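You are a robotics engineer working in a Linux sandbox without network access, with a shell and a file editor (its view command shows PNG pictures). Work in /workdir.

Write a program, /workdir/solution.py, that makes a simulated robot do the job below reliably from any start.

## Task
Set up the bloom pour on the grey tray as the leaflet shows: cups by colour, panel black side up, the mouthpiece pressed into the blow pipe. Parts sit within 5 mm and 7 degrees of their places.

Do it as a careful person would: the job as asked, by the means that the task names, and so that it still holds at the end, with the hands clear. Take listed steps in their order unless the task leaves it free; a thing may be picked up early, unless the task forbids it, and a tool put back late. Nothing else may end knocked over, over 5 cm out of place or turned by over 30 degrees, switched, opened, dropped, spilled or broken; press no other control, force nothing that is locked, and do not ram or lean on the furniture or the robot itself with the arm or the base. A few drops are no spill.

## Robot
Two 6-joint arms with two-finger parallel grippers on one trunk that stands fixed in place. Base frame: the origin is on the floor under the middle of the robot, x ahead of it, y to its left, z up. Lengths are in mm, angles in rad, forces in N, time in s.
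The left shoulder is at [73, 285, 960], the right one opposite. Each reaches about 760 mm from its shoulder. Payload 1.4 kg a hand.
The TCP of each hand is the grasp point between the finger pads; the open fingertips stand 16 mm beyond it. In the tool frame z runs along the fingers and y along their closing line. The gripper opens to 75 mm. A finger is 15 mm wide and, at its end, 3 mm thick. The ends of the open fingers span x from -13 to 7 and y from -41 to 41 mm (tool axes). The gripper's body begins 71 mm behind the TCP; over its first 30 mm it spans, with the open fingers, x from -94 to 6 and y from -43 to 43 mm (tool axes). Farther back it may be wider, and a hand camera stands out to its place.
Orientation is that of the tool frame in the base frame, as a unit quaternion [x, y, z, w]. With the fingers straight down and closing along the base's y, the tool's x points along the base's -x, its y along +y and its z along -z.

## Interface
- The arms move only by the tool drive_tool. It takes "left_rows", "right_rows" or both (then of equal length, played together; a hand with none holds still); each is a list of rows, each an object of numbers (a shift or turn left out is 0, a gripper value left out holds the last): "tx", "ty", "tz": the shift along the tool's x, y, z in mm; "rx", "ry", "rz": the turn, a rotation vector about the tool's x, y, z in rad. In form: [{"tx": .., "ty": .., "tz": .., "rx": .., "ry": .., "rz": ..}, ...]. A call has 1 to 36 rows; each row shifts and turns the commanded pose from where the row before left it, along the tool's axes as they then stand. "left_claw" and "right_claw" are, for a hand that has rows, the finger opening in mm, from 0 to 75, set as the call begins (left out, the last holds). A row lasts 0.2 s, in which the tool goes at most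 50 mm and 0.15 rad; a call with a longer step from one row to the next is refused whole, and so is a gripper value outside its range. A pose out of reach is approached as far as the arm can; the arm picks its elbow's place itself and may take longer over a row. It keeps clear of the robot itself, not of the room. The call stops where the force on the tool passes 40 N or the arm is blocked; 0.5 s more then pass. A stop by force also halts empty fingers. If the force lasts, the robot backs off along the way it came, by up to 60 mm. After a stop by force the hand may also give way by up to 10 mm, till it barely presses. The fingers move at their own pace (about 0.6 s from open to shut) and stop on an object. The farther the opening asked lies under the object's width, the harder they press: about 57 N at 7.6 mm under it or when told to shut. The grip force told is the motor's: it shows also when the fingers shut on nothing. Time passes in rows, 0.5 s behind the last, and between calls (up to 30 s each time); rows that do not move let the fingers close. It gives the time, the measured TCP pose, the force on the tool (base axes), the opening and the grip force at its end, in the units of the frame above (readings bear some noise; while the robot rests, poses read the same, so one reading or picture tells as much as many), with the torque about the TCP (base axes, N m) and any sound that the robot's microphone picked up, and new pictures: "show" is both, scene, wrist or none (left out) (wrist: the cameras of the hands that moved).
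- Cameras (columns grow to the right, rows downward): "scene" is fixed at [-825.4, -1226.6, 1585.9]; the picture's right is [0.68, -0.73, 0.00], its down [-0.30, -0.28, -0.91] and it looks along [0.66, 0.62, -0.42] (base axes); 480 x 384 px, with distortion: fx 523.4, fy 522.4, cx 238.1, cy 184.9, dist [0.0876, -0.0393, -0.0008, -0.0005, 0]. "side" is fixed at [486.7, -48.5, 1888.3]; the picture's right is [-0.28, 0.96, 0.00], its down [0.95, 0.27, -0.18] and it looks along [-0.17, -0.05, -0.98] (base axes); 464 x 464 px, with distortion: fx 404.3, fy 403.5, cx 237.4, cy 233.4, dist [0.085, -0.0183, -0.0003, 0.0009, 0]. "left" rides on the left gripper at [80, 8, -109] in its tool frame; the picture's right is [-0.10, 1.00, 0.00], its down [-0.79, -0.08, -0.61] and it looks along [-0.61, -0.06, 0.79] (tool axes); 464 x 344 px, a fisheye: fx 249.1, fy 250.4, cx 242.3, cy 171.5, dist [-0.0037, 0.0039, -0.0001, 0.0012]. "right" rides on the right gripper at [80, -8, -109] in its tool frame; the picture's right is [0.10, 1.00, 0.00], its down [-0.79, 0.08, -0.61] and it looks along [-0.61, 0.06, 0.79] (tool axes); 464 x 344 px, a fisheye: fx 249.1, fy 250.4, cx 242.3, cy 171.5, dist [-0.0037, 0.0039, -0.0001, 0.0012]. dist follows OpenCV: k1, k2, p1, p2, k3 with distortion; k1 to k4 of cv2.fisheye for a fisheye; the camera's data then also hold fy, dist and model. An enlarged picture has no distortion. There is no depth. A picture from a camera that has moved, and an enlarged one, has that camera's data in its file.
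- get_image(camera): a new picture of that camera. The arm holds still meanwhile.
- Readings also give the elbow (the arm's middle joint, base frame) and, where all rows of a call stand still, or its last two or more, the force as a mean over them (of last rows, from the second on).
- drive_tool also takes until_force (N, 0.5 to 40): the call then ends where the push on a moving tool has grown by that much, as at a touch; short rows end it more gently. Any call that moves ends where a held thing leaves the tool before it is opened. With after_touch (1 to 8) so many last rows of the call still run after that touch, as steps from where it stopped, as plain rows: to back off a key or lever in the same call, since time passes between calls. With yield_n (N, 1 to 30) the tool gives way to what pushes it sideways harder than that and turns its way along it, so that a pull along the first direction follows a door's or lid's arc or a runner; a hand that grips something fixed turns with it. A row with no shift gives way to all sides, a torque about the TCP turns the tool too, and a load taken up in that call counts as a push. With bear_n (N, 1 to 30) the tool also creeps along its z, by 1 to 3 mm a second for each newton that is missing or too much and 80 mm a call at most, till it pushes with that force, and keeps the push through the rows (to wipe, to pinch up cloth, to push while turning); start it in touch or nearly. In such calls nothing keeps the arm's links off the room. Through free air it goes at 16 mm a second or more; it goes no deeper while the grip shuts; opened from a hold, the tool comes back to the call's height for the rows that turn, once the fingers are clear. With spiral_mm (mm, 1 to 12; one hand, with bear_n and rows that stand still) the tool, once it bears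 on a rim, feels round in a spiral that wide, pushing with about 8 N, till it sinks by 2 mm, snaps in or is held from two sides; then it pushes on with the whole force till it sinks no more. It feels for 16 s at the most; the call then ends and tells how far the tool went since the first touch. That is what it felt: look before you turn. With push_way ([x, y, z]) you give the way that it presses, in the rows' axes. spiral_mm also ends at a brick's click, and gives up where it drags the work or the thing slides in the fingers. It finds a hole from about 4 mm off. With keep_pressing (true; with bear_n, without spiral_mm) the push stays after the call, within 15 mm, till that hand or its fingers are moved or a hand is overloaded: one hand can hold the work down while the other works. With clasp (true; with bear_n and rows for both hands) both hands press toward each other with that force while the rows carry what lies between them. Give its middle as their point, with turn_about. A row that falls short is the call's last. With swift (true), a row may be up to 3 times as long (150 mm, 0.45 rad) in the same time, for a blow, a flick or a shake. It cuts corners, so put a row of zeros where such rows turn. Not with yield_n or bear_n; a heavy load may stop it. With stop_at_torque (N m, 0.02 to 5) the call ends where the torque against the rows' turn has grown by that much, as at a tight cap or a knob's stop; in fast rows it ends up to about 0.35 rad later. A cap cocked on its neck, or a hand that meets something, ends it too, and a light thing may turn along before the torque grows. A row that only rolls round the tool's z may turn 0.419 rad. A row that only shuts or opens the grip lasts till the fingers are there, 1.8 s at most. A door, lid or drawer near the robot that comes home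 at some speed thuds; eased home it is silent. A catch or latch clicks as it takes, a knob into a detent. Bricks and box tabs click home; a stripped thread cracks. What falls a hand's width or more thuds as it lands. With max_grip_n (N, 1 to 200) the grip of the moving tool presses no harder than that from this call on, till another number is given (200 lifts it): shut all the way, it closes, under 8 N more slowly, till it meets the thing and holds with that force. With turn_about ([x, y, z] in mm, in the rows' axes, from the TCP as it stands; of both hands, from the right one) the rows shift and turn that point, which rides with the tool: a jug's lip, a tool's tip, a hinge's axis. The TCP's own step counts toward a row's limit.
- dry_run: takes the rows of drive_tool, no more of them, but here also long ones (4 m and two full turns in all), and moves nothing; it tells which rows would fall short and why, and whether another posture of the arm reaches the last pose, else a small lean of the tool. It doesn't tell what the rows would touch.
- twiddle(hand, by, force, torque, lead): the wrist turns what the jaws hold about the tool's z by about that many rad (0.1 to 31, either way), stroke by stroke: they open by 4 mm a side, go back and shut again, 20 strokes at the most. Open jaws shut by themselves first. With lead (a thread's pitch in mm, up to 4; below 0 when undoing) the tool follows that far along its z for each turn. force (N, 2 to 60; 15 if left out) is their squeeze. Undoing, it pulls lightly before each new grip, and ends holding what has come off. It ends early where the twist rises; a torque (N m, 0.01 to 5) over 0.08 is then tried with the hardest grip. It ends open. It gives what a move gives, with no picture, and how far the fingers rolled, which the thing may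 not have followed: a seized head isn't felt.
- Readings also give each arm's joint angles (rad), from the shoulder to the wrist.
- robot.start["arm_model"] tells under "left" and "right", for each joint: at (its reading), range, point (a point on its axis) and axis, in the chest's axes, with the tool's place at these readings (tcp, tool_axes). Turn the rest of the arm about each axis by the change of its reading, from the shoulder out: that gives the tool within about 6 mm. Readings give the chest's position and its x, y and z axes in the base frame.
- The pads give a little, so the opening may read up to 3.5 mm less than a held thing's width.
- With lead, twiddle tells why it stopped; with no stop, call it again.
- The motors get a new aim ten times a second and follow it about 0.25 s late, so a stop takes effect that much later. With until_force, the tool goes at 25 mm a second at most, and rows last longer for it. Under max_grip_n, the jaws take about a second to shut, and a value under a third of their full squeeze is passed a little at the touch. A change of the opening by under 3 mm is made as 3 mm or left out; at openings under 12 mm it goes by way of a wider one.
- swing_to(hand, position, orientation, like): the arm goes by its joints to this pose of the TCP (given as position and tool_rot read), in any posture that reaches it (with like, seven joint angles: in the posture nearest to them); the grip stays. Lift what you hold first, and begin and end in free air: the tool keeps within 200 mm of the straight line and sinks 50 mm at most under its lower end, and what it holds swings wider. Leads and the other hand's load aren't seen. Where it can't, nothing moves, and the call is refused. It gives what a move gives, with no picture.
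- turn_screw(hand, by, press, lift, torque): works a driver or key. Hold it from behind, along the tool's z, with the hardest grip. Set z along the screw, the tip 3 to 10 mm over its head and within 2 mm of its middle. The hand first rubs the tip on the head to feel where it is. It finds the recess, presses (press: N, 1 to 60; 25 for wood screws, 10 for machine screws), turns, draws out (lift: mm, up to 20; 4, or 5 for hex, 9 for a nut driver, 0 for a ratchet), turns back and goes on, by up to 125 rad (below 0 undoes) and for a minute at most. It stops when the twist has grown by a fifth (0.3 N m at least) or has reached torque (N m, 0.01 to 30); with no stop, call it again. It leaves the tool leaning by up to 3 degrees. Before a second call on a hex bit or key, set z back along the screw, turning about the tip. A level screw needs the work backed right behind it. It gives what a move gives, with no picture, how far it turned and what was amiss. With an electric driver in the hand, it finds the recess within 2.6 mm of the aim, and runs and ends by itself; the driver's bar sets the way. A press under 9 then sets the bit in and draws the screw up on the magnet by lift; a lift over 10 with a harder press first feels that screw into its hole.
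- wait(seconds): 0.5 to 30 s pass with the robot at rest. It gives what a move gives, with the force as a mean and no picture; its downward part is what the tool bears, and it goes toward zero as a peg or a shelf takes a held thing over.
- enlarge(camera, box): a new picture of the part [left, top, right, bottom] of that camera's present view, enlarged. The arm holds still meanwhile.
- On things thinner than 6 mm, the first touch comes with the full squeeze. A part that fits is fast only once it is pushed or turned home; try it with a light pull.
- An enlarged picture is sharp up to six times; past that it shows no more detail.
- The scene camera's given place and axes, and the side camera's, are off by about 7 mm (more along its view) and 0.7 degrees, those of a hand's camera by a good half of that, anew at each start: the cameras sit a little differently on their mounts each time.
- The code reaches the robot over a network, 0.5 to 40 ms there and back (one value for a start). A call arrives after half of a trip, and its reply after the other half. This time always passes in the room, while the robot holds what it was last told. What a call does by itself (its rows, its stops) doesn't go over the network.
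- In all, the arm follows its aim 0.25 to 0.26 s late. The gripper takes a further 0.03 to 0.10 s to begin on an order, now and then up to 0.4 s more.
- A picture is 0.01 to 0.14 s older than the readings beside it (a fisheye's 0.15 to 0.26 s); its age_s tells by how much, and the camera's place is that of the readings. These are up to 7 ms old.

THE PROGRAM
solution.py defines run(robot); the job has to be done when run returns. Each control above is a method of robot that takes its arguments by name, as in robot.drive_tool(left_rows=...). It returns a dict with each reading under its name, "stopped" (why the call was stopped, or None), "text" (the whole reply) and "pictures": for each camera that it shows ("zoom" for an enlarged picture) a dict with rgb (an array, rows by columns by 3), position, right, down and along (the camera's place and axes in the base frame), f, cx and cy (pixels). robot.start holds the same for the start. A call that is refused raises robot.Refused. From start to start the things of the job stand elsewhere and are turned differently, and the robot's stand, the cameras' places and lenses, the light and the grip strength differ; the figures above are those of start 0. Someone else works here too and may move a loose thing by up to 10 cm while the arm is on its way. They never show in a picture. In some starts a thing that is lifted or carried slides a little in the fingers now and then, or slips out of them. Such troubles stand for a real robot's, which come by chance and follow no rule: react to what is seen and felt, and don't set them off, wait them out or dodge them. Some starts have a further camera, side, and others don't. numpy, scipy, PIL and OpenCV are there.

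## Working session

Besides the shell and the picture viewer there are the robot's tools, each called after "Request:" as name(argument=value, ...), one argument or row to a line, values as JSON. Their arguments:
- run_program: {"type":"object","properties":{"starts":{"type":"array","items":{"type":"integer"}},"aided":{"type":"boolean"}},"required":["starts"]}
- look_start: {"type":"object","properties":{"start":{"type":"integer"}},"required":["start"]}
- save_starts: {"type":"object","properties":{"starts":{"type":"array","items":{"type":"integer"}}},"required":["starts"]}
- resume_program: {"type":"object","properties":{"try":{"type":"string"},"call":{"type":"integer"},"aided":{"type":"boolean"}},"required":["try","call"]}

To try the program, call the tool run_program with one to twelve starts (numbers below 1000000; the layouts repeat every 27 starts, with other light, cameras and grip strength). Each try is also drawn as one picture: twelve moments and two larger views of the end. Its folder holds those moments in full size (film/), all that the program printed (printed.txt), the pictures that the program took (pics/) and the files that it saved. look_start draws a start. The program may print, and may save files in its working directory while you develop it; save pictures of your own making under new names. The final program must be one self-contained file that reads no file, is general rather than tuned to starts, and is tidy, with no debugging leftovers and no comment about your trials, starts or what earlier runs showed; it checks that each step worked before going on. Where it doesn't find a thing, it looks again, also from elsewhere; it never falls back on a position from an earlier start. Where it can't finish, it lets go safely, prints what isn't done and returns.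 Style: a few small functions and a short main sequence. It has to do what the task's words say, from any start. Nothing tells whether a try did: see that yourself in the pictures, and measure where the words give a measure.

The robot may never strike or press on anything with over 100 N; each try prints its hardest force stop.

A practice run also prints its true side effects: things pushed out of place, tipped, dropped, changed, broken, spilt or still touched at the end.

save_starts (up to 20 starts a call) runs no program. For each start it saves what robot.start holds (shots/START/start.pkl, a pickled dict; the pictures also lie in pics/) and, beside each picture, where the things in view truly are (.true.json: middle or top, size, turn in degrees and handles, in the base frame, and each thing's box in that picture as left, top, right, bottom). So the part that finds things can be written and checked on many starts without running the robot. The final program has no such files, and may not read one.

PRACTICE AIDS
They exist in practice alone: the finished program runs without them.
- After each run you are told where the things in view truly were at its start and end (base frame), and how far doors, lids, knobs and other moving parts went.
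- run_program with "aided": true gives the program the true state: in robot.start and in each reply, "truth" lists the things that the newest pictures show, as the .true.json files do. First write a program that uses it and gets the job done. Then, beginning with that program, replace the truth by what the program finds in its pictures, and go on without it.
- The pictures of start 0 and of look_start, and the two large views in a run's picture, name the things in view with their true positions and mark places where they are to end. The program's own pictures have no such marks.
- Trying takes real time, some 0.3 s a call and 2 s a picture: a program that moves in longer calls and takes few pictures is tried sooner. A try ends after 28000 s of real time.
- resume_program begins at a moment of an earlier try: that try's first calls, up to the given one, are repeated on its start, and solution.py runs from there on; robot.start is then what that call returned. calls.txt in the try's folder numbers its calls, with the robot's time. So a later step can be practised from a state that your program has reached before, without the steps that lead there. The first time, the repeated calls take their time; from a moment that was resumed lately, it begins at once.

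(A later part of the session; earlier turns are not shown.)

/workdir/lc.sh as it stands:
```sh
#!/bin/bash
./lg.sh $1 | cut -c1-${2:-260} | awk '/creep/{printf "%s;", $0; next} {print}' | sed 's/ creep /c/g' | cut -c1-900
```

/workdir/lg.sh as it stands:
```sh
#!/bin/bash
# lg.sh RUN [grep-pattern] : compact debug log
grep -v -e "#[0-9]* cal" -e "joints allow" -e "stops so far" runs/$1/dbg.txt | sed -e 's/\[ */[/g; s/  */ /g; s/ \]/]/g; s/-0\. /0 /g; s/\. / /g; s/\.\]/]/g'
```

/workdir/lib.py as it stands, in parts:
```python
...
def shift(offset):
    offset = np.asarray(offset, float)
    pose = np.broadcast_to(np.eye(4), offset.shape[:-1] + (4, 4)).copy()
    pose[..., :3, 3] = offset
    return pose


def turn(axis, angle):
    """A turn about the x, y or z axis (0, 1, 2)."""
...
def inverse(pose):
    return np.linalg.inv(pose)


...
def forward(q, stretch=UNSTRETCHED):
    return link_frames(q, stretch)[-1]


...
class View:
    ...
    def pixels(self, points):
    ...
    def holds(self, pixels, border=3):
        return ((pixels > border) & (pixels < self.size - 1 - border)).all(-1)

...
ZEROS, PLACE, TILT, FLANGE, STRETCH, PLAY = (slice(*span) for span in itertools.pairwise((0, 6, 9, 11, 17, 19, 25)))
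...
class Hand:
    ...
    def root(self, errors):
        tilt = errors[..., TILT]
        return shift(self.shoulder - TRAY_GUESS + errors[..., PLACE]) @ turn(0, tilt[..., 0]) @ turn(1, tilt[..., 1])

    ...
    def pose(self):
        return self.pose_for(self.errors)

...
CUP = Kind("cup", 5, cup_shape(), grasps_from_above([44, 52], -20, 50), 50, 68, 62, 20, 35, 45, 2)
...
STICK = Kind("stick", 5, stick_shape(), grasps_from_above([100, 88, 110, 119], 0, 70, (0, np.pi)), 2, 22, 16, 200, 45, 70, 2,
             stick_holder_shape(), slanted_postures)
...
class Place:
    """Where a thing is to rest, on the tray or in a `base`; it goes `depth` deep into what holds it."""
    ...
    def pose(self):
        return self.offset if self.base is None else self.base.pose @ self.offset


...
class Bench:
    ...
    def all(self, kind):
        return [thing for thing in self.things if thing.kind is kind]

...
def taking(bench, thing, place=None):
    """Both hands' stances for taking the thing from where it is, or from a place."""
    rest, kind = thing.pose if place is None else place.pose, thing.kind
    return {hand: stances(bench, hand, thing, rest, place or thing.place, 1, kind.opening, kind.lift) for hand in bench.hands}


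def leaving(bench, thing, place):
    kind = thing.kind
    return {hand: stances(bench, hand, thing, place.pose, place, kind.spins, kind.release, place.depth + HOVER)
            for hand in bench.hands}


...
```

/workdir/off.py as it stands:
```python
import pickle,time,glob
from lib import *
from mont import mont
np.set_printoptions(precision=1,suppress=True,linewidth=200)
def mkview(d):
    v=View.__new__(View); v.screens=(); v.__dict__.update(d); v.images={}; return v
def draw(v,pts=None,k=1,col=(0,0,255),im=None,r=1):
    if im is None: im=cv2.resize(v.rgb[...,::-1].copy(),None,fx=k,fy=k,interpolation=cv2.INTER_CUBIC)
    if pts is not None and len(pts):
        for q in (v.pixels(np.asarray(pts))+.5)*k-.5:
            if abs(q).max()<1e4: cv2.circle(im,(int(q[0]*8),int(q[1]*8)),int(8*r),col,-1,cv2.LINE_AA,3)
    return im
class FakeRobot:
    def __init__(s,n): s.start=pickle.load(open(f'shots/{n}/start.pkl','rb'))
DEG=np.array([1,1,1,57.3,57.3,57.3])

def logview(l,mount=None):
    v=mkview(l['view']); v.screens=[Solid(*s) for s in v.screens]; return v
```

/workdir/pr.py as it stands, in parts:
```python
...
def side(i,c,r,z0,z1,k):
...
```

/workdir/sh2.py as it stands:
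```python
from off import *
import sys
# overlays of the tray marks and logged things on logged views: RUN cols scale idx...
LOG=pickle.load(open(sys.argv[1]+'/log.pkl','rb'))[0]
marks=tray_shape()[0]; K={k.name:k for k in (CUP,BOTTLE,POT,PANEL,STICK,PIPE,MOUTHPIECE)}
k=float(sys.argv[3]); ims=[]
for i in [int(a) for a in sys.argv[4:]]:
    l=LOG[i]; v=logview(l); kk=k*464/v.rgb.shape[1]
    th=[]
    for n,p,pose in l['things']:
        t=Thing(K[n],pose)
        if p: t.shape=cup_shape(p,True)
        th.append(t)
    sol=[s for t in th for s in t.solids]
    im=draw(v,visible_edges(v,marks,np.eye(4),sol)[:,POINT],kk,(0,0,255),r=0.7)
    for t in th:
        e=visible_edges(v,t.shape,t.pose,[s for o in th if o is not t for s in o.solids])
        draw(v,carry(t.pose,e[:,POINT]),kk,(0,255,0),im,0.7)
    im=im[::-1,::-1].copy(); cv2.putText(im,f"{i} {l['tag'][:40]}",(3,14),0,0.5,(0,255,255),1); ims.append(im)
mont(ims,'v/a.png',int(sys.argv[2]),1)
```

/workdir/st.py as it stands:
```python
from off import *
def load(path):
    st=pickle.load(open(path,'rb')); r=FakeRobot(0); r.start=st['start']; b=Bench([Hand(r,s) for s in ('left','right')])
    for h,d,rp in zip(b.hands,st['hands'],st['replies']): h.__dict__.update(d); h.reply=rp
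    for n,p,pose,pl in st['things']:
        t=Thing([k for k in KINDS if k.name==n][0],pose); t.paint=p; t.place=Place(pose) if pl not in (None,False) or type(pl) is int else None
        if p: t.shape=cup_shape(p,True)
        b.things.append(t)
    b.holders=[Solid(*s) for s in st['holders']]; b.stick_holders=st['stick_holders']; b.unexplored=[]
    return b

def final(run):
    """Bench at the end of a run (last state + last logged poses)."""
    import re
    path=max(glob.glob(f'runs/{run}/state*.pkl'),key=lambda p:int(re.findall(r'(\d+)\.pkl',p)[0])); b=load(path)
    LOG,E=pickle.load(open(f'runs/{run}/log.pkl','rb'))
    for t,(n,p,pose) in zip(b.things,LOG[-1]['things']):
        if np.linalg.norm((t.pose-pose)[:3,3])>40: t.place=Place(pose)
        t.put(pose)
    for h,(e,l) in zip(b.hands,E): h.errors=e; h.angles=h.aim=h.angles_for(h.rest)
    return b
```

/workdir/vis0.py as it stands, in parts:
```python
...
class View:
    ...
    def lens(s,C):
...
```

```bash
cd /workdir; ./lc.sh 044_start4 | awk '/== call 644/,0' | cut -c1-330; python - <<'E'
import pickle,numpy as np
from lib import *
np.set_printoptions(precision=0,suppress=True,linewidth=200)
M=pickle.load(open(f'runs/044_start4/moves.pkl','rb'))
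for m in M:
    if 670<=m['call']<=686:
        print(m['call'],len(m['aims']),forward(m['motors'])[:3,3],'q',m['motors']*57.3,'lead',(m['aims'][-1]-m['motors'])*1000,m['gap'],m['force'],m['torque'])
E
```

```text
== call 644 t1381 right panel [-74.9 305.3] -> [-50 0 65] cost 20 yaw 166 pitch 78 h 3
 grip 75 -> 75.0 0.1N z 295.5
 #104 refit panel 396/0.81 [-0.7 0.6 1.7 0.5 0 0.7] -> [-75.6 305.9 55.7] yaw 1 lean 0.5 ERR[-0.3 0.8 0.7]
c8mm n2 [1 -0.2 1.2] w1.6 f10;c40mm n7 [-1.3 0.2 0.8] w2.4 f16; #105 refit panel 187/0.85 [-0.9 -0.7 0.7 0.1 0.1 -0.5] -> [-76.5 305.1 56.4] yaw 0 lean 0.6 ERR[-1.2 0 1.4]
c14mm n12 [0 -0.6 -0.8] w5.1 f3; grip 0 -> 5.5 56.8N z 86.1
 took 5.5 56.8N z 86
 STOP 682 stopped in row 2 (right hand): the arm was blocked; the commanded pose is now the measured one
c23mm n10 FAIL [-1 -2 -11.3] w2.4 f2;c12mm n3 [-0.2 -0.4 -0.1] w2.7 f12; grip 75 -> 75.0 0.1N z 86.9
c15mm n9 [-0.4 1.3 2] w4.6 f13;c23mm n6 [-0.5 0 0.1] w4.3 f12;== call 705 t1488 right panel [-76.5 305.1] -> [-50 0 65] cost 22 yaw -35 pitch 75 h 3
 grip 75 -> 75.0 0.2N z 290.1
== call 707 t1502 right panel [-76.5 305.1] -> [-50 0 65] cost 22 yaw 162 pitch 79 h 3
 grip 75 -> 75.0 0.1N z 290.3
 #107 refit panel 410/0.84 [1 1 -0.7 0 -0.1 0.5] -> [-75.4 306.1 55.7] yaw 0 lean 0.6 ERR[-0.1 1 0.7]
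c7mm n2 [0.4 0.2 1.7] w1.7 f12;c40mm n10 [1.4 -0.3 1.4] w5.8 f14; #108 refit panel 177/0.89 [2 3.5 0.8 -0.1 0 1.2] -> [-73.5 309.6 56.5] yaw 2 lean 0.5 ERR[-0.2 -1.5 1.5]
c9mm n15 [0.8 0.6 -1.1] w7.9 f12; grip 0 -> 5.5 57.1N z 83.8
 took 5.5 57.1N z 84
c23mm n11 [0.1 1 2.5] w2.8 f12; #110 hold 292/0.78 [-0.2 -0.2 -1.4 0.3 0.1 0.4] ERR[0.4 -0.7 -1.3]
c6mm n5 [0.2 -0.3 -1.8] w5.6 f4; #112 hold 319/0.86 [0.1 1.2 0.3 -0.3 0.1 0.1] ERR[-0.3 -1.2 -2.7]
c1mm n1 [0.6 -0.2 -1.4] w1.0 f4;c1mm n1 [-1 -0.3 -3.6] w2.2 f4;c3mm n1 [-2.4 0.3 -1.3] w1.9 f4; grip 75 -> 75.0 0.1N z 106.5
c27mm n8 [0.3 0.6 1.4] w2.5 f5;c22mm n4 [-0.1 0.8 0.1] w1.9 f5; #114 refit panel 396/0.90 [-2 7.1 -1.3 0.1 0.2 1.3] -> [-51.9 7.2 63.7] yaw 1 lean 0.2 ERR[-0.6 1.1 -1.3]
 PUT panel misfit [7.5 0.7]
== call 787 t1659 left panel [-51.9 7.2] -> [-50 0 65] cost 18 yaw 18 pitch 75 h 3
 grip 75 -> 75.0 0.0N z 291.0
 #116 refit panel 215/0.62 [0.2 -0.9 2.2 -0.6 0 -0] -> [-51.7 6.3 65.9] yaw 1 lean 0.6 ERR[-0.4 0.2 0.9]
c6mm n2 [-0.2 0.1 -0.6] w2.2 f2;c40mm n8 [-0.3 0.2 1.3] w4.0 f3; #117 refit panel 138/0.73 [-0.9 1.6 -1 0.2 0 -0.2] -> [-52.6 7.9 64.9] yaw 0 lean 0.4 ERR[-1.3 1.8 -0.1]
c21mm n4 [-0.6 1 -1.5] w2.1 f5; grip 0 -> 5.5 56.6N z 107.5
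 took 5.5 56.6N z 107
c23mm n6 [1 0.5 -1.3] w3.1 f6; #119 hold 355/0.89 [1 1.5 7.6 -0.4 -0.2 0.1] ERR[0.6 -0.1 -1.3]
c7mm n8 FAIL [1.7 1.2 -3.6] w4.0 f4; #121 hold 346/0.87 [-1.1 -0.2 0.2 -0.2 0 0.2] ERR[0.1 -0.1 -2.3]
c3mm n8 FAIL [-0.3 1.5 -4.1] w5.1 f3;c3mm n2 [-1.1 1 -3.5] w1.4 f5;c3mm n1 [0.5 0.6 -2.7] w1.5 f4; grip 75 -> 75.0 0.0N z 110.4
c23mm n5 [-0.2 -0.4 -1.5] w1.6 f5;c23mm n5 [-0.1 -0.2 -0.2] w1.4 f5; #123 refit panel 460/0.98 [2 -4.3 -2.2 0 0.1 -0.6] -> [-47.9 -4.3 62.8] yaw -0 lean 0.1 ERR[1.4 -2.4 -2.2]
 PUT panel misfit [5.3 0.1]
== call 858 t1777 right panel [-47.9 -4.3] -> [-50 0 65] cost 16 yaw -14 pitch 82 h 3
 grip 75 -> 75.0 0.1N z 291.1
 #125 refit panel 273/0.72 [0 2.7 2 0.2 0 -1.9] -> [-47.9 -1.6 64.8] yaw -2 lean 0.2 ERR[1.4 0.3 -0.2]
 RELOCATE white cup
 #127 refit white cup 141/0.75 [0 0 0 0 0 -0.1] -> [112.9 63.2 5] yaw 1 lean 0.0 ERR[0.2 0.1 -0]
 found white cup [112.9 63.2 5]
670 4 [ 310.  668. -130.] q [ 67.  81.  55. -36.  -8. -90.] lead [ -6.  32.   7. -19.  14.  10.] 75.0 [0.6, 1.8, 2.7] [-0.11, -0.02, 0.05]
671 3 [ 311.  667. -129.] q [ 67.  81.  56. -37.  -7. -90.] lead [ -6.  32.   5. -16.   8.   8.] 75.0 [0.3, 1.9, 2.4] [-0.13, 0.0, 0.05]
672 1 [ 310.  668. -128.] q [ 67.  81.  56. -37.  -8. -90.] lead [-2.  0.  1.  2.  2.  2.] 75.0 [0.4, -0.3, 0.3] [-0.03, -0.04, 0.01]
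673 4 [ 309.  668. -127.] q [ 67.  81.  56. -38.  -8. -90.] lead [-2.  0.  1.  5.  4.  2.] 5.5 [0.2, -2.0, 0.5] [0.06, 0.01, -0.04]
674 3 [ 310.  668. -124.] q [ 67.  80.  56. -37.  -8. -90.] lead [ -2. -33.  11.  13.   2.   2.] 5.5 [3.7, 9.3, -5.1] [0.06, -0.05, 0.04]
675 3 [ 309.  667. -124.] q [ 67.  80.  56. -37.  -8. -90.] lead [ -2. -39.  11.  17.   2.   2.] 5.5 [4.9, 9.8, -6.0] [0.08, -0.09, 0.01]
676 3 [ 309.  666. -121.] q [ 67.  78.  58. -36.  -8. -90.] lead [ -2. -40.   1.  11.   2.   2.] 5.5 [4.0, 9.0, -5.3] [0.07, -0.04, 0.03]
677 3 [ 310.  665. -119.] q [ 67.  78.  58. -37.  -8. -90.] lead [  0. -39. -24. -18.   4.   4.] 5.5 [1.6, 5.0, -5.5] [-0.1, -0.02, -0.02]
678 3 [ 310.  666. -117.] q [ 67.  78.  58. -37.  -8. -90.] lead [  0. -38. -30. -21.   4.   4.] 5.5 [1.0, 2.6, -4.3] [-0.12, -0.04, -0.01]
679 3 [ 310.  666. -118.] q [ 67.  78.  58. -36.  -8. -90.] lead [  0. -38. -36. -26.   4.   4.] 5.5 [0.3, -0.8, -3.7] [-0.08, -0.04, 0.02]
680 3 [ 310.  667. -115.] q [ 67.  78.  57. -37.  -8. -90.] lead [  0. -38. -36. -26.   4.   4.] 5.5 [-1.2, -2.9, -3.3] [-0.07, 0.01, -0.02]
681 3 [ 310.  666. -113.] q [ 67.  77.  58. -35.  -8. -90.] lead [  0. -44.   3.   1.   4.   2.] 5.5 [3.4, 9.7, -6.7] [0.0, -0.04, 0.03]
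682 3 [ 310.  666. -112.] q [ 67.  77.  58. -35.  -8. -90.] lead [  0. -43. -38. -46.   4.   2.] 5.5 [0.0, 1.0, -0.3] [0.07, -0.06, 0.01]
683 1 [ 308.  666. -116.] q [ 67.  77.  58. -34.  -8. -90.] lead [-2. -2.  0. -9.  0.  0.] 5.5 [1.1, 1.6, -1.3] [-0.01, -0.05, 0.01]
684 3 [ 308.  665. -120.] q [ 67.  77.  58. -35.  -8. -90.] lead [ -2.  29. -10. -10.   0.   0.] 5.5 [-2.2, -5.2, 3.4] [-0.06, 0.01, 0.02]
685 3 [ 308.  665. -123.] q [ 67.  79.  58. -37.  -8. -90.] lead [ -2.  35. -28.   7.   0.   0.] 5.5 [-4.0, -10.0, 5.0] [-0.01, 0.03, 0.0]
686 3 [ 309.  668. -127.] q [ 67.  81.  56. -38.  -8. -90.] lead [ -2.  31. -23.   2.   0.   0.] 5.5 [-4.3, -10.2, 4.4] [-0.02, 0.01, 0.0]
```

```bash
cd /workdir; ./lc.sh 044_start7 | awk '/== call 722/,/== call 795/' | cut -c1-300; ./lc.sh 040_start9 | awk '/== call 605/,/== call 733/' | cut -c1-300 | grep -v "^ grip\|^ took" | head -30
```

```text
== call 722 t1464 right panel [-75 305.1] -> [-50 0 65] cost 21 yaw -34 pitch 69 h 3
 grip 75 -> 75.1 0.1N z 290.0
 #114 refit panel 258/0.83 [0.9 0.3 1.6 0.3 0 -0.9] -> [-74.1 305.4 55.9] yaw -1 lean 0.3 ERR[1.2 0.3 0.9]
c7mm n2 [1.4 0.9 2.5] w2.2 f7;c40mm n7 [-0.8 -0.1 0.3] w2.7 f9; #115 refit panel 130/0.79 [-0.8 -0.2 0 0 0 0.3] -> [-74.8 305.2 55.9] yaw -1 lean 0.4 ERR[0.5 0.1 0.9]
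c30mm n9 [0 -0.9 -1.3] w3.6 f8; grip 0 -> 5.4 58.5N z 103.4
 took 5.4 58.5N z 103
c23mm n12 [-0.3 -0.2 -1.3] w2.2 f5; #117 hold 324/0.86 [1.6 -1.7 5.4 1.6 0.9 -0.4] ERR[0.6 1.8 -0.2]
c4mm n6 [0 -1.1 -1.4] w3.0 f4; #119 hold 241/0.64 [0.1 0.1 1 0 0.1 -0.1] ERR[0.3 1.7 -1.1]
c1mm n2 [0.1 -0.2 -1.5] w1.1 f6;c1mm n1 [-0.3 -0.5 -0.3] w0.7 f4;c1mm n2 [0.8 -0.8 -0.2] w3.1 f4; grip 75 -> 74.5 0.5N z 117.6
c30mm n5 [0.9 0.6 1.4] w1.9 f4;c23mm n5 [-0.6 -0.4 -0.6] w2.8 f5; #121 refit panel 395/0.92 [3.2 1.3 -1.2 0 0.1 2.9] -> [-46.8 1.2 63.8] yaw 2 lean 0.1 ERR[0.5 1.1 -1.2]
 PUT panel misfit [3.7 1.5]
== call 795 t1611 left stick [139.2 -192.5] -> [112 126.3 8] cost 17 yaw -0 pitch 60 h 100
== call 605 t246 right panel [-75.1 305.1] -> [-50 0 66] cost 21 yaw -14 pitch 75 h 3
 #28 refit panel 302/0.85 [-0.8 0.6 2.8 0.7 0 0.1] -> [-75.8 305.6 56.4] yaw 0 lean 0.7
c6mm n2 [1 0.5 2.2] w2.3 f8;c40mm n7 [-0.1 1.6 0.2] w2.4 f9; #29 refit panel 163/0.83 [0.7 -1.6 -1.2 -0.1 0 0] -> [-75.2 304 55.1] yaw 0 lean 0.6
c21mm n9 [-0.5 -1.1 -1.9] w3.5 f3; grip 0 -> 5.6 50.8N z 90.2
c23mm n9 [0.3 -1.6 -3.8] w2.0 f4; #31 hold 344/0.93 [0.4 -0.7 3 -0.1 0.8 0]
c7mm n3 [1.3 -0.1 -1.2] w2.4 f3; #33 hold 355/0.94 [0.2 0.3 0.9 -0.2 0.1 -0]
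c3mm n1 [0.9 -0.2 -0.2] w0.9 f5;c2mm n1 [0.6 -0.9 -1] w1.4 f4;c1mm n1 [0.5 -0.5 0.4] w0.4 f3; grip 75 -> 74.9 0.1N z 104.9
c20mm n8 [-0.2 -0.8 -1.8] w1.7 f4;c22mm n4 [0.5 0.1 0.9] w2.0 f5; #35 refit panel 437/0.98 [5 1.8 0 0 0 0.4] -> [-45 1.8 66] yaw 0 lean 0.0
 PUT panel misfit [5.3 0.1]
== call 672 t388 left panel [-45 1.8] -> [-50 0 66] cost 16 yaw 13 pitch 82 h 3
 #37 refit panel 239/0.64 [-2.5 0 -0.6 -0.3 0.1 1.8] -> [-47.6 1.8 65.5] yaw 2 lean 0.3
c11mm n3 [-0.5 0.1 0.4] w0.9 f3;c40mm n7 [-0.7 0.3 -0.2] w1.8 f3; #38 refit panel 181/0.83 [-1.6 -0.1 -1.2 0.2 0 -0.6] -> [-49.1 1.7 64.3] yaw 1 lean 0.2
c5mm n4 [-0.5 -0.3 0.1] w1.8 f3; grip 0 -> 5.3 50.9N z 90.9
c23mm n5 [1 -0.1 0.6] w1.8 f6; #40 hold 316/0.86 [-4.6 0.8 3.9 0.2 1.4 0.3]
c13mm n3 [-0.8 -0.5 0.5] w1.9 f3; #42 hold 313/0.86 [0.8 0.7 -0.2 -0.2 -0.2 -0]
c3mm n5 [0.3 -0.1 -2.1] w2.6 f5;c0mm n2 [1.7 -0.1 -0.4] w2.2 f1;c2mm n1 [-0.8 -0.4 -1.7] w1.5 f2; grip 75 -> 74.6 0.0N z 91.6
c5mm n4 [1.1 -0.3 1.1] w1.5 f3;c23mm n5 [-0.8 0.3 -0.9] w2.4 f4; #44 refit panel 400/0.94 [-1.7 -1.4 -2.6 -0.1 -0.1 0.2] -> [-51.7 -1.4 63.4] yaw 0 lean 0.1
 PUT panel misfit [3.4 0.4]
== call 733 t505 right stick [140.2 -274.3] -> [113.5 126.8 7.9] cost 17 yaw 1 pitch 60 h 100
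```

```bash
cd /workdir; python sh2.py runs/044_start4 2 1.15 111 112 113 114
```

```text
(no output)
```

View /workdir/v/a.png

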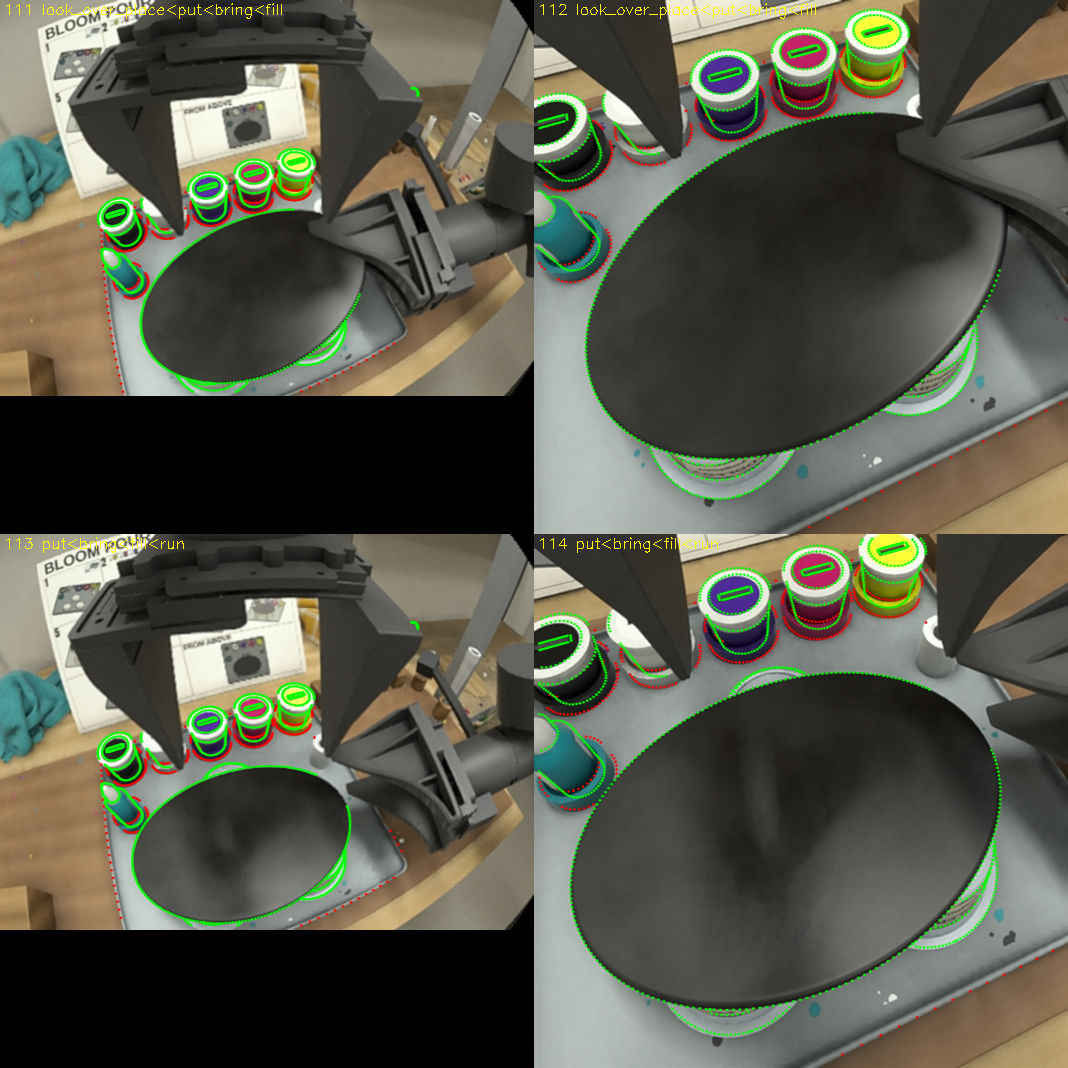

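```bash
cd /workdir; ./lc.sh 044_start7 | awk '/== call 860/,0' | cut -c1-250 | head -14; python - <<'E'
import pickle,numpy as np
from lib import *
np.set_printoptions(precision=0,suppress=True,linewidth=200)
M=pickle.load(open(f'runs/044_start7/moves.pkl','rb'))
for m in M:
    if 894<=m['call']<=925:
        print(m['call'],len(m['aims']),forward(m['motors'])[:3,3],'q',m['motors']*1000,'lead',(m['aims'][-1]-m['motors'])*1000,np.array(m['force']))
E
```

```text
== call 860 t1720 right stick [138.6 -274.3] -> [112.6 64 8.8] cost 17 yaw -0 pitch 60 h 119
 grip 22 -> 21.4 0.1N z 293.8
 #132 refit stick 105/0.66 [0 0 -0.1 0.1 0 0] -> [139.7 -274.1 -0] yaw 0 lean 0.1 ERR[-2 -0.2 -0]
c6mm n2 [-1 0.7 -0.9] w1.7 f6;c65mm n10 [0.3 -0.5 0.2] w2.9 f7; #133 refit stick 77/0.97 [0.6 0 -0.4 0 1.4 0.1] -> [141.3 -273.6 0.4] yaw 0 lean 1.4 ERR[1.3 0.2 0.4]
c4mm n2 [0 0.3 0.3] w1.6 f6; grip 0 -> 0.0 58.8N z 119.1
 took 0.0 58.8N z 119
c33mm n6 [0.3 0.2 1.1] w1.0 f3; #135 refit white cup 0/0.00 [0 0 0 0 0 0] -> [112.6 64 5.8] yaw 0 lean 0.1 ERR[0.9 -0.1 0.8]
 #135 hold 103/0.66 [-3.4 -2.2 0.4 0.6 -10.7 -0.4] ERR[1.7 12.2 3.7]
c30mm n8 [0.3 -0.6 -1.2] w2.0 f9; #137 refit white cup 92/0.83 [0 0.1 -0.1 0 0 0] -> [112.5 62.9 5.1] yaw 1 lean 0.2 ERR[0.7 -1.2 0.1]
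 #137 hold 120/0.80 [0.9 -0.5 0 -0.3 6.5 0.8] ERR[0.9 7.3 -0.3]
c14mm n13 [0.5 0.5 2.4] w14.3 f11;c10mm n15 FAIL [2.4 3.5 4.7] w4.1 f7;c18mm n7 [0.3 0.1 -0.8] w9.8 f5; #139 refit white cup 16/1.00 [0.6 0 0 0 0 0] -> [112.5 62.9 5.1] yaw 1 lean 0.2 ERR[-0.3 -1.2 0.1]
 #139 hold 107/0.78 [0.1 0 0 0.1 0.9 0.1] ERR[0.5 7.6 -1.1]
c8mm n3 [0.4 0.7 0.2] w2.1 f11; #141 refit white cup 33/1.00 [0 0.1 0 0 0 0] -> [112.9 63.3 5] yaw 1 lean 0.2 ERR[0.1 -0.8 -0]
 #141 hold 99/0.72 [0.1 0 0 -0.1 0.7 -0] ERR[-0.2 6.8 -0.5]
894 3 [446. 426. -43.] q [ 600.  993.  855.  557. -800. -670.] lead [  4.  23. -21.  23.  15. -14.] [-12.  -6.  -2.]
895 3 [445. 424. -45.] q [ 602. 1002.  827.  599. -782. -681.] lead [  5.  32. -35.  31.  13. -18.] [-11.  -7.  -2.]
896 3 [446. 424. -46.] q [ 607. 1031.  759.  668. -761. -705.] lead [  5.  34. -35.  31.  11. -14.] [-10.  -6.  -2.]
897 3 [446. 422. -50.] q [ 609. 1070.  679.  744. -745. -726.] lead [  6.  27. -23.  21.  14.  -8.] [-11.  -7.  -2.]
898 3 [444. 421. -52.] q [ 614. 1086.  641.  791. -726. -731.] lead [  6.  43. -55.  37.  15. -15.] [-12.  -6.  -2.]
899 3 [446. 422. -55.] q [ 620. 1145.  524.  871. -704. -750.] lead [  5.  37. -42.  37.  15. -12.] [-5. -4. -1.]
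900 3 [445. 420. -57.] q [ 623. 1189.  429.  946. -684. -759.] lead [  4.  35. -36.  26.   9. -11.] [-7. -5. -1.]
903 3 [446. 418. -60.] q [ 618. 1171.  480.  915. -691. -757.] lead [ -5. -38.  21. -24. -22.  10.] [10.  7.  0.]
904 3 [446. 420. -59.] q [ 618. 1159.  504.  892. -700. -754.] lead [ -7. -33.   5.  -9. -17.  10.] [10.  6.  1.]
905 3 [446. 420. -56.] q [ 616. 1134.  548.  859. -704. -745.] lead [-10. -36.  18. -16. -23.   6.] [10.  8.  1.]
906 3 [447. 419. -58.] q [ 609. 1107.  618.  805. -725. -742.] lead [-10. -45.  30. -24. -21.   3.] [12.  9.  1.]
907 3 [448. 417. -56.] q [ 600. 1061.  716.  728. -747. -735.] lead [ -7. -40.  24. -23. -22.   4.] [11.  7.  1.]
908 3 [446. 419. -54.] q [ 599. 1031.  784.  665. -772. -735.] lead [-10. -38.  27. -26. -20.  11.] [10.  6.  1.]
909 3 [448. 418. -56.] q [ 590. 1019.  827.  616. -793. -726.] lead [ -5. -42.  27. -22. -13.  11.] [11.  6.  0.]
910 3 [444. 416. -56.] q [ 590. 1012.  836.  628. -794. -726.] lead [ -5. -35.  18.  21. -17.  11.] [ 4.  3. -1.]
911 3 [449. 423. -54.] q [ 599. 1038.  787.  625. -782. -724.] lead [  5.  16.   4. -30.  12.  10.] [-10.  -6.  -1.]
912 3 [450. 423. -45.] q [ 599. 1012.  806.  613. -777. -723.] lead [  5. -36.  22. -22.   8.   9.] [11.  6.  0.]
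913 4 [443. 420. -59.] q [ 599. 1025.  819.  634. -784. -724.] lead [  5.  18.  23.  11. -18.  10.] [ 0. -0.  2.]
914 3 [444. 421. -58.] q [ 599. 1023.  824.  620. -787. -716.] lead [  5.  20.  18. -19. -17.   2.] [4. 1. 3.]
915 3 [445. 421. -54.] q [ 599. 1012.  831.  616. -784. -728.] lead [  5. -33.  17. -19.  13. -13.] [10.  5. -1.]
916 3 [445. 421. -58.] q [ 599. 1014.  843.  602. -784. -728.] lead [  5.  22.  14. -14.  13. -13.] [7. 3. 6.]
917 3 [445. 422. -59.] q [ 600. 1016.  846.  593. -786. -726.] lead [  4.  25.  18. -12.  15. -15.] [-1. -2.  5.]
918 3 [445. 422. -58.] q [ 600. 1014.  848.  593. -787. -726.] lead [  4.  29.  17.  23.  16. -15.] [6. 2. 6.]
919 3 [444. 422. -59.] q [ 600. 1014.  850.  592. -787. -726.] lead [  4.  31.  15.  27.  16. -15.] [7. 3. 7.]
920 3 [445. 422. -58.] q [ 600. 1014.  848.  593. -787. -726.] lead [  4.  31.  17.  28.  19. -15.] [1. 0. 5.]
921 3 [445. 422. -58.] q [ 600. 1014.  848.  593. -787. -726.] lead [  4.  31.  17.  31.  21. -15.] [ 1. -0.  4.]
922 3 [445. 422. -59.] q [ 600. 1016.  848.  593. -787. -728.] lead [  4.  29.  17.  34.  23. -13.] [-2. -2.  3.]
923 3 [445. 422. -59.] q [ 600. 1016.  848.  593. -787. -730.] lead [  4.  29.  17.  35.  25. -11.] [-5. -3.  3.]
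924 3 [445. 422. -58.] q [ 600. 1014.  850.  588. -787. -730.] lead [  4.  35.  23. -13.  26. -11.] [2. 1. 6.]
925 3 [446. 423. -58.] q [ 600. 1014.  852.  581. -786. -728.] lead [  4.  39.  25.  -6.  27. -13.] [2. 0. 6.]
```

```bash
cd /workdir; python sh2.py runs/044_start7 3 0.9 133 134 135 136 137 139
```

```text
(no output)
```

View /workdir/v/a.png

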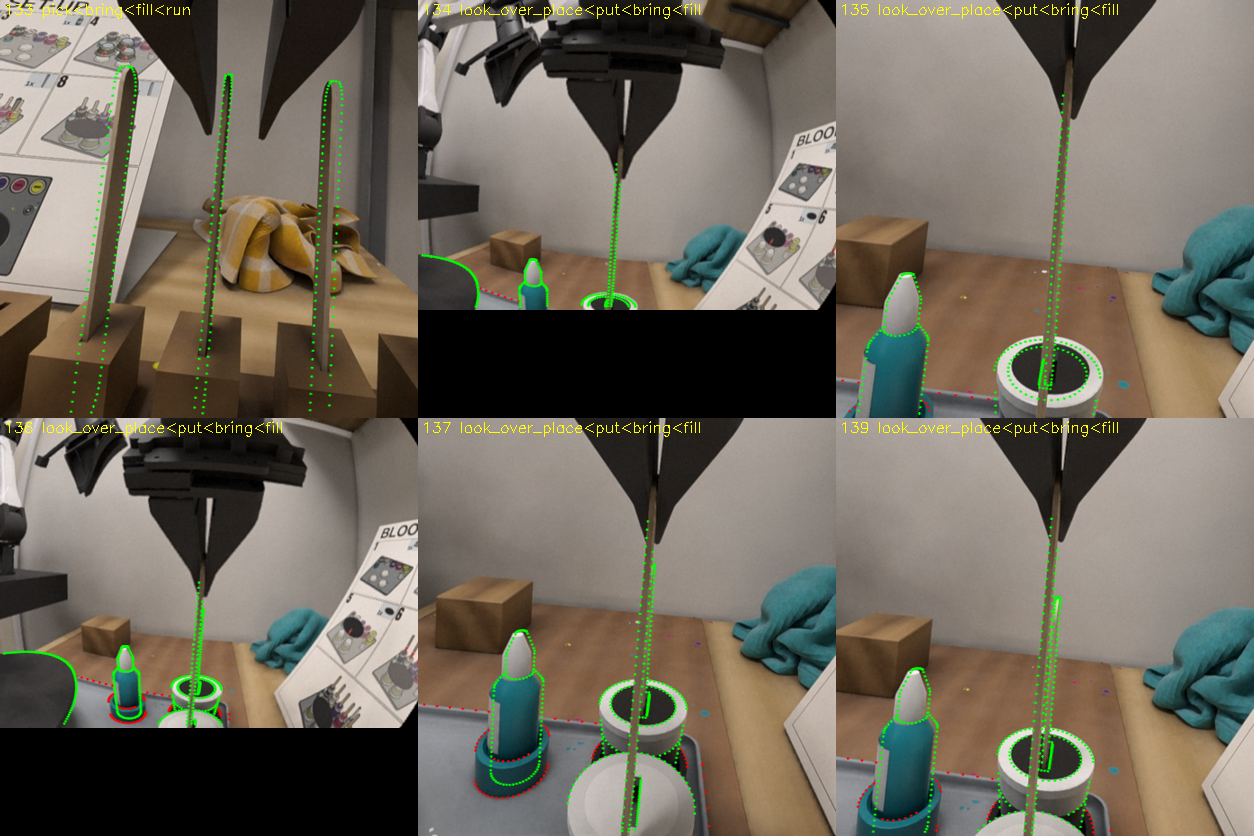

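```bash
cd /workdir; cat > q1.py <<'E'
from why import *
b=final('044_start4'); 
for h in b.hands: print(h.side,h.root(h.errors)[:3,3],h.errors[ZEROS]*57.3,h.errors[STRETCH])
def gd(T): return f"p{np.degrees(np.arccos(-T[2,2])):.0f}h{T[2,3]:.0f}{'+' if T[1,1]>0 else '-'}"
S=sorted(b.all(STICK),key=lambda t:-t.pose[1,3])
for t in S:
    s=taking(b,t); print(t.pose[:2,3],[(h.side[0],' '.join(f"{gd(STICK.tools[k])}:{s[h].costs[k]:.0f}" for k in np.argsort(s[h].costs)[:6] if np.isfinite(s[h].costs[k]))) for h in b.hands])
for c in sorted(b.all(CUP),key=lambda t:t.pose[1,3]):
    p=Place(shift(3*Z)@turn(2,np.pi/2),47,.8,c); s=leaving(b,S[0],p)
    print(c,[(h.side[0],' '.join(f"{gd(STICK.tools[k])[:-1]}:{s[h].costs[k]:.0f}" for k in np.argsort(s[h].costs)[:20] if np.isfinite(s[h].costs[k]) and k%2)) for h in b.hands])
h=b.hands[0]; h.lens.pose=h.mount
print([gd(T)[:-1] for T in STICK.tools[::2] if not h.lens.holds(h.lens.pixels(inverse(T)[:3,3]),8)])
E
python q1.py
```

```text
left [-380.1  148.3  230.1] [-0.3  1.5  0.4 -0.2 -1.4  4. ] [ 0.4 -0.9]
right [-372.2 -449.   227.4] [-0.7  0.9 -0.   2.1 -2.7 -1. ] [-0.9 -1.1]
[ 139.2 -192.2] [('l', 'p70h119+:4 p60h119+:4 p50h119+:4 p70h110+:5 p70h100+:5 p60h110+:5'), ('r', 'p70h119+:4 p60h119+:4 p50h119+:4 p40h119+:4 p70h110+:5 p70h100+:5')]
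[ 139.1 -232.6] [('l', 'p70h119+:4 p60h119+:4 p70h110+:5 p70h100+:5 p60h110+:5 p60h100+:6'), ('r', 'p70h119+:4 p60h119+:4 p50h119+:4 p30h119+:4 p40h119+:4 p70h110+:5')]
[ 138.7 -273.8] [('l', 'p70h119+:4 p70h110+:5 p70h100+:5 p70h88+:6 p60h100+:8 p60h88+:10'), ('r', 'p70h119+:4 p60h119+:4 p50h119+:4 p30h119+:4 p40h119+:4 p70h110+:5')]
[ 138.3 -314.3] [('l', ''), ('r', 'p70h119+:4 p60h119+:4 p50h119+:4 p30h119+:4 p40h119+:4 p20h119+:5')]
[ 138.4 -355.2] [('l', ''), ('r', 'p20h119+:4 p40h119+:4 p50h119+:5 p40h110+:5 p30h119+:5 p30h110+:5')]
yellow cup [('l', 'p60h110:4 p60h119:4 p50h88:4 p60h100:5 p50h100:5 p50h110:6 p50h119:7 p40h88:8 p70h119:8 p40h100:8'), ('r', 'p40h100:13')]
pink cup [('l', 'p60h110:4 p60h119:4 p50h88:4 p50h100:4 p50h110:4 p60h100:5 p50h119:5 p40h88:6 p40h100:7 p40h110:7'), ('r', '')]
purple cup [('l', 'p50h88:4 p50h100:4 p40h88:4 p50h110:5 p40h100:5 p60h100:5 p50h119:6 p40h110:6 p30h88:6 p60h110:6'), ('r', 'p70h119:8 p60h100:12')]
white cup [('l', 'p30h88:6 p40h88:7 p30h100:7 p40h100:7 p40h110:7 p50h88:7 p50h100:7 p30h110:7 p20h88:7 p40h119:7'), ('r', '')]
black cup [('l', 'p20h88:7 p0h88:7 p10h88:7 p30h88:7 p0h100:8 p20h100:8 p10h100:8 p30h100:8 p0h110:9 p40h88:9'), ('r', '')]
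['p60h100', 'p70h100', 'p50h110', 'p60h110', 'p70h110', 'p50h119', 'p60h119', 'p70h119']
```

```bash
cd /workdir; python - <<'E'
import pickle,numpy as np
from lib import *
np.set_printoptions(precision=0,suppress=True,linewidth=200)
M=pickle.load(open(f'runs/044_start0/moves.pkl','rb'))
for m in M:
    if 192<=m['call']<=202:
        print(m['call'],m['t'],len(m['aims']),forward(m['motors'])[:3,3],m['gap'],m['squeeze'],m['stopped'])
E
grep -h "left the tool\|heard" runs/0*/dbg.txt | sed 's/[0-9]\+//g' | sort | uniq -c | sort -rn | head; grep -c "left the tool" runs/0[0-4]*/dbg.txt | grep -v ":0" | tr '\n' ' '; for r in 044_start0 044_start2 044_start4 044_start7; do ./lg.sh $r | grep " hold " | awk '{print $4,$5,$6,$7,$8,$9}' | tr -d '[]' | awk '{m=0; for(i=1;i<=6;i++) if ($i>m||-$i>m) m=($i>0?$i:-$i); if(m>2.5) printf "(%s) ", $0}'; echo; done
```

```text
192 248.8 3 [ 231.  -13. -175.] 67.6 0.0 None
193 249.6 1 [ 231.  -14. -176.] 67.6 0.1 None
194 251.9 4 [ 230.  -13. -176.] 48.7 16.4 None
195 252.8 3 [ 229.  -13. -174.] 48.7 16.4 None
196 253.7 3 [ 231.  -13. -168.] 48.7 16.7 None
197 254.6 3 [ 230.  -13. -163.] 48.7 16.2 None
198 256.7 3 [ 232.  -14. -152.] 30.7 0.1 stopped in row 2 (right hand): the held thing left the tool; the commanded pose is now the measured one
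199 257.4 1 [ 232.  -14. -152.] 18.8 0.0 None
200 258.4 3 [ 232.  -14. -155.] 0.0 43.9 None
201 259.3 3 [ 230.  -14. -159.] 0.0 44.0 None
202 260.3 3 [ 231.  -13. -160.] 0.0 43.3 None
     89    STOP  stopped in row  (left hand): the held thing left the tool; the commanded pose is now the measured one
     15    SOUND  heard: crack
      4    TEXT  heard: crack
      3    STOP  stopped in row  (right hand): the held thing left the tool; the commanded pose is now the measured one
      3    STOP  stopped (left hand): the held thing left the tool; the commanded pose is now the measured one
      1    TEXT  heard: snap
runs/023_start7/dbg.txt:1 runs/024_start7/dbg.txt:1 runs/025_start7/dbg.txt:1 runs/027_start7/dbg.txt:2 runs/028_start9/dbg.txt:21 runs/029_start2/dbg.txt:2 runs/029_start3/dbg.txt:4 runs/029_start6/dbg.txt:1 runs/034_start9/dbg.txt:1 runs/044_start0/dbg.txt:1 runs/044_start7/dbg.txt:1 runs/045_start2/dbg.txt:3 runs/045_start3/dbg.txt:18 runs/045_start7/dbg.txt:14 runs/045_start9/dbg.txt:2 runs/046_start0/dbg.txt:4 runs/046_start3/dbg.txt:8 runs/046_start7/dbg.txt:9 runs/046_start8/dbg.txt:1 

(1 1.5 7.6 -0.4 -0.2 0.1) 
(-0.1 -2.8 0 -0.1 0.1 -0.4) (-0.2 -2.7 0.5 0.1 0.2 -0.2) (7.8 -0.4 6 0.1 -1.2 -0.3) (-7.9 -2.3 -5.6 0.1 1.1 0) (1.6 -1.7 5.4 1.6 0.9 -0.4) (-3.4 -2.2 0.4 0.6 -10.7 -0.4) (0.9 -0.5 0 -0.3 6.5 0.8) 
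```

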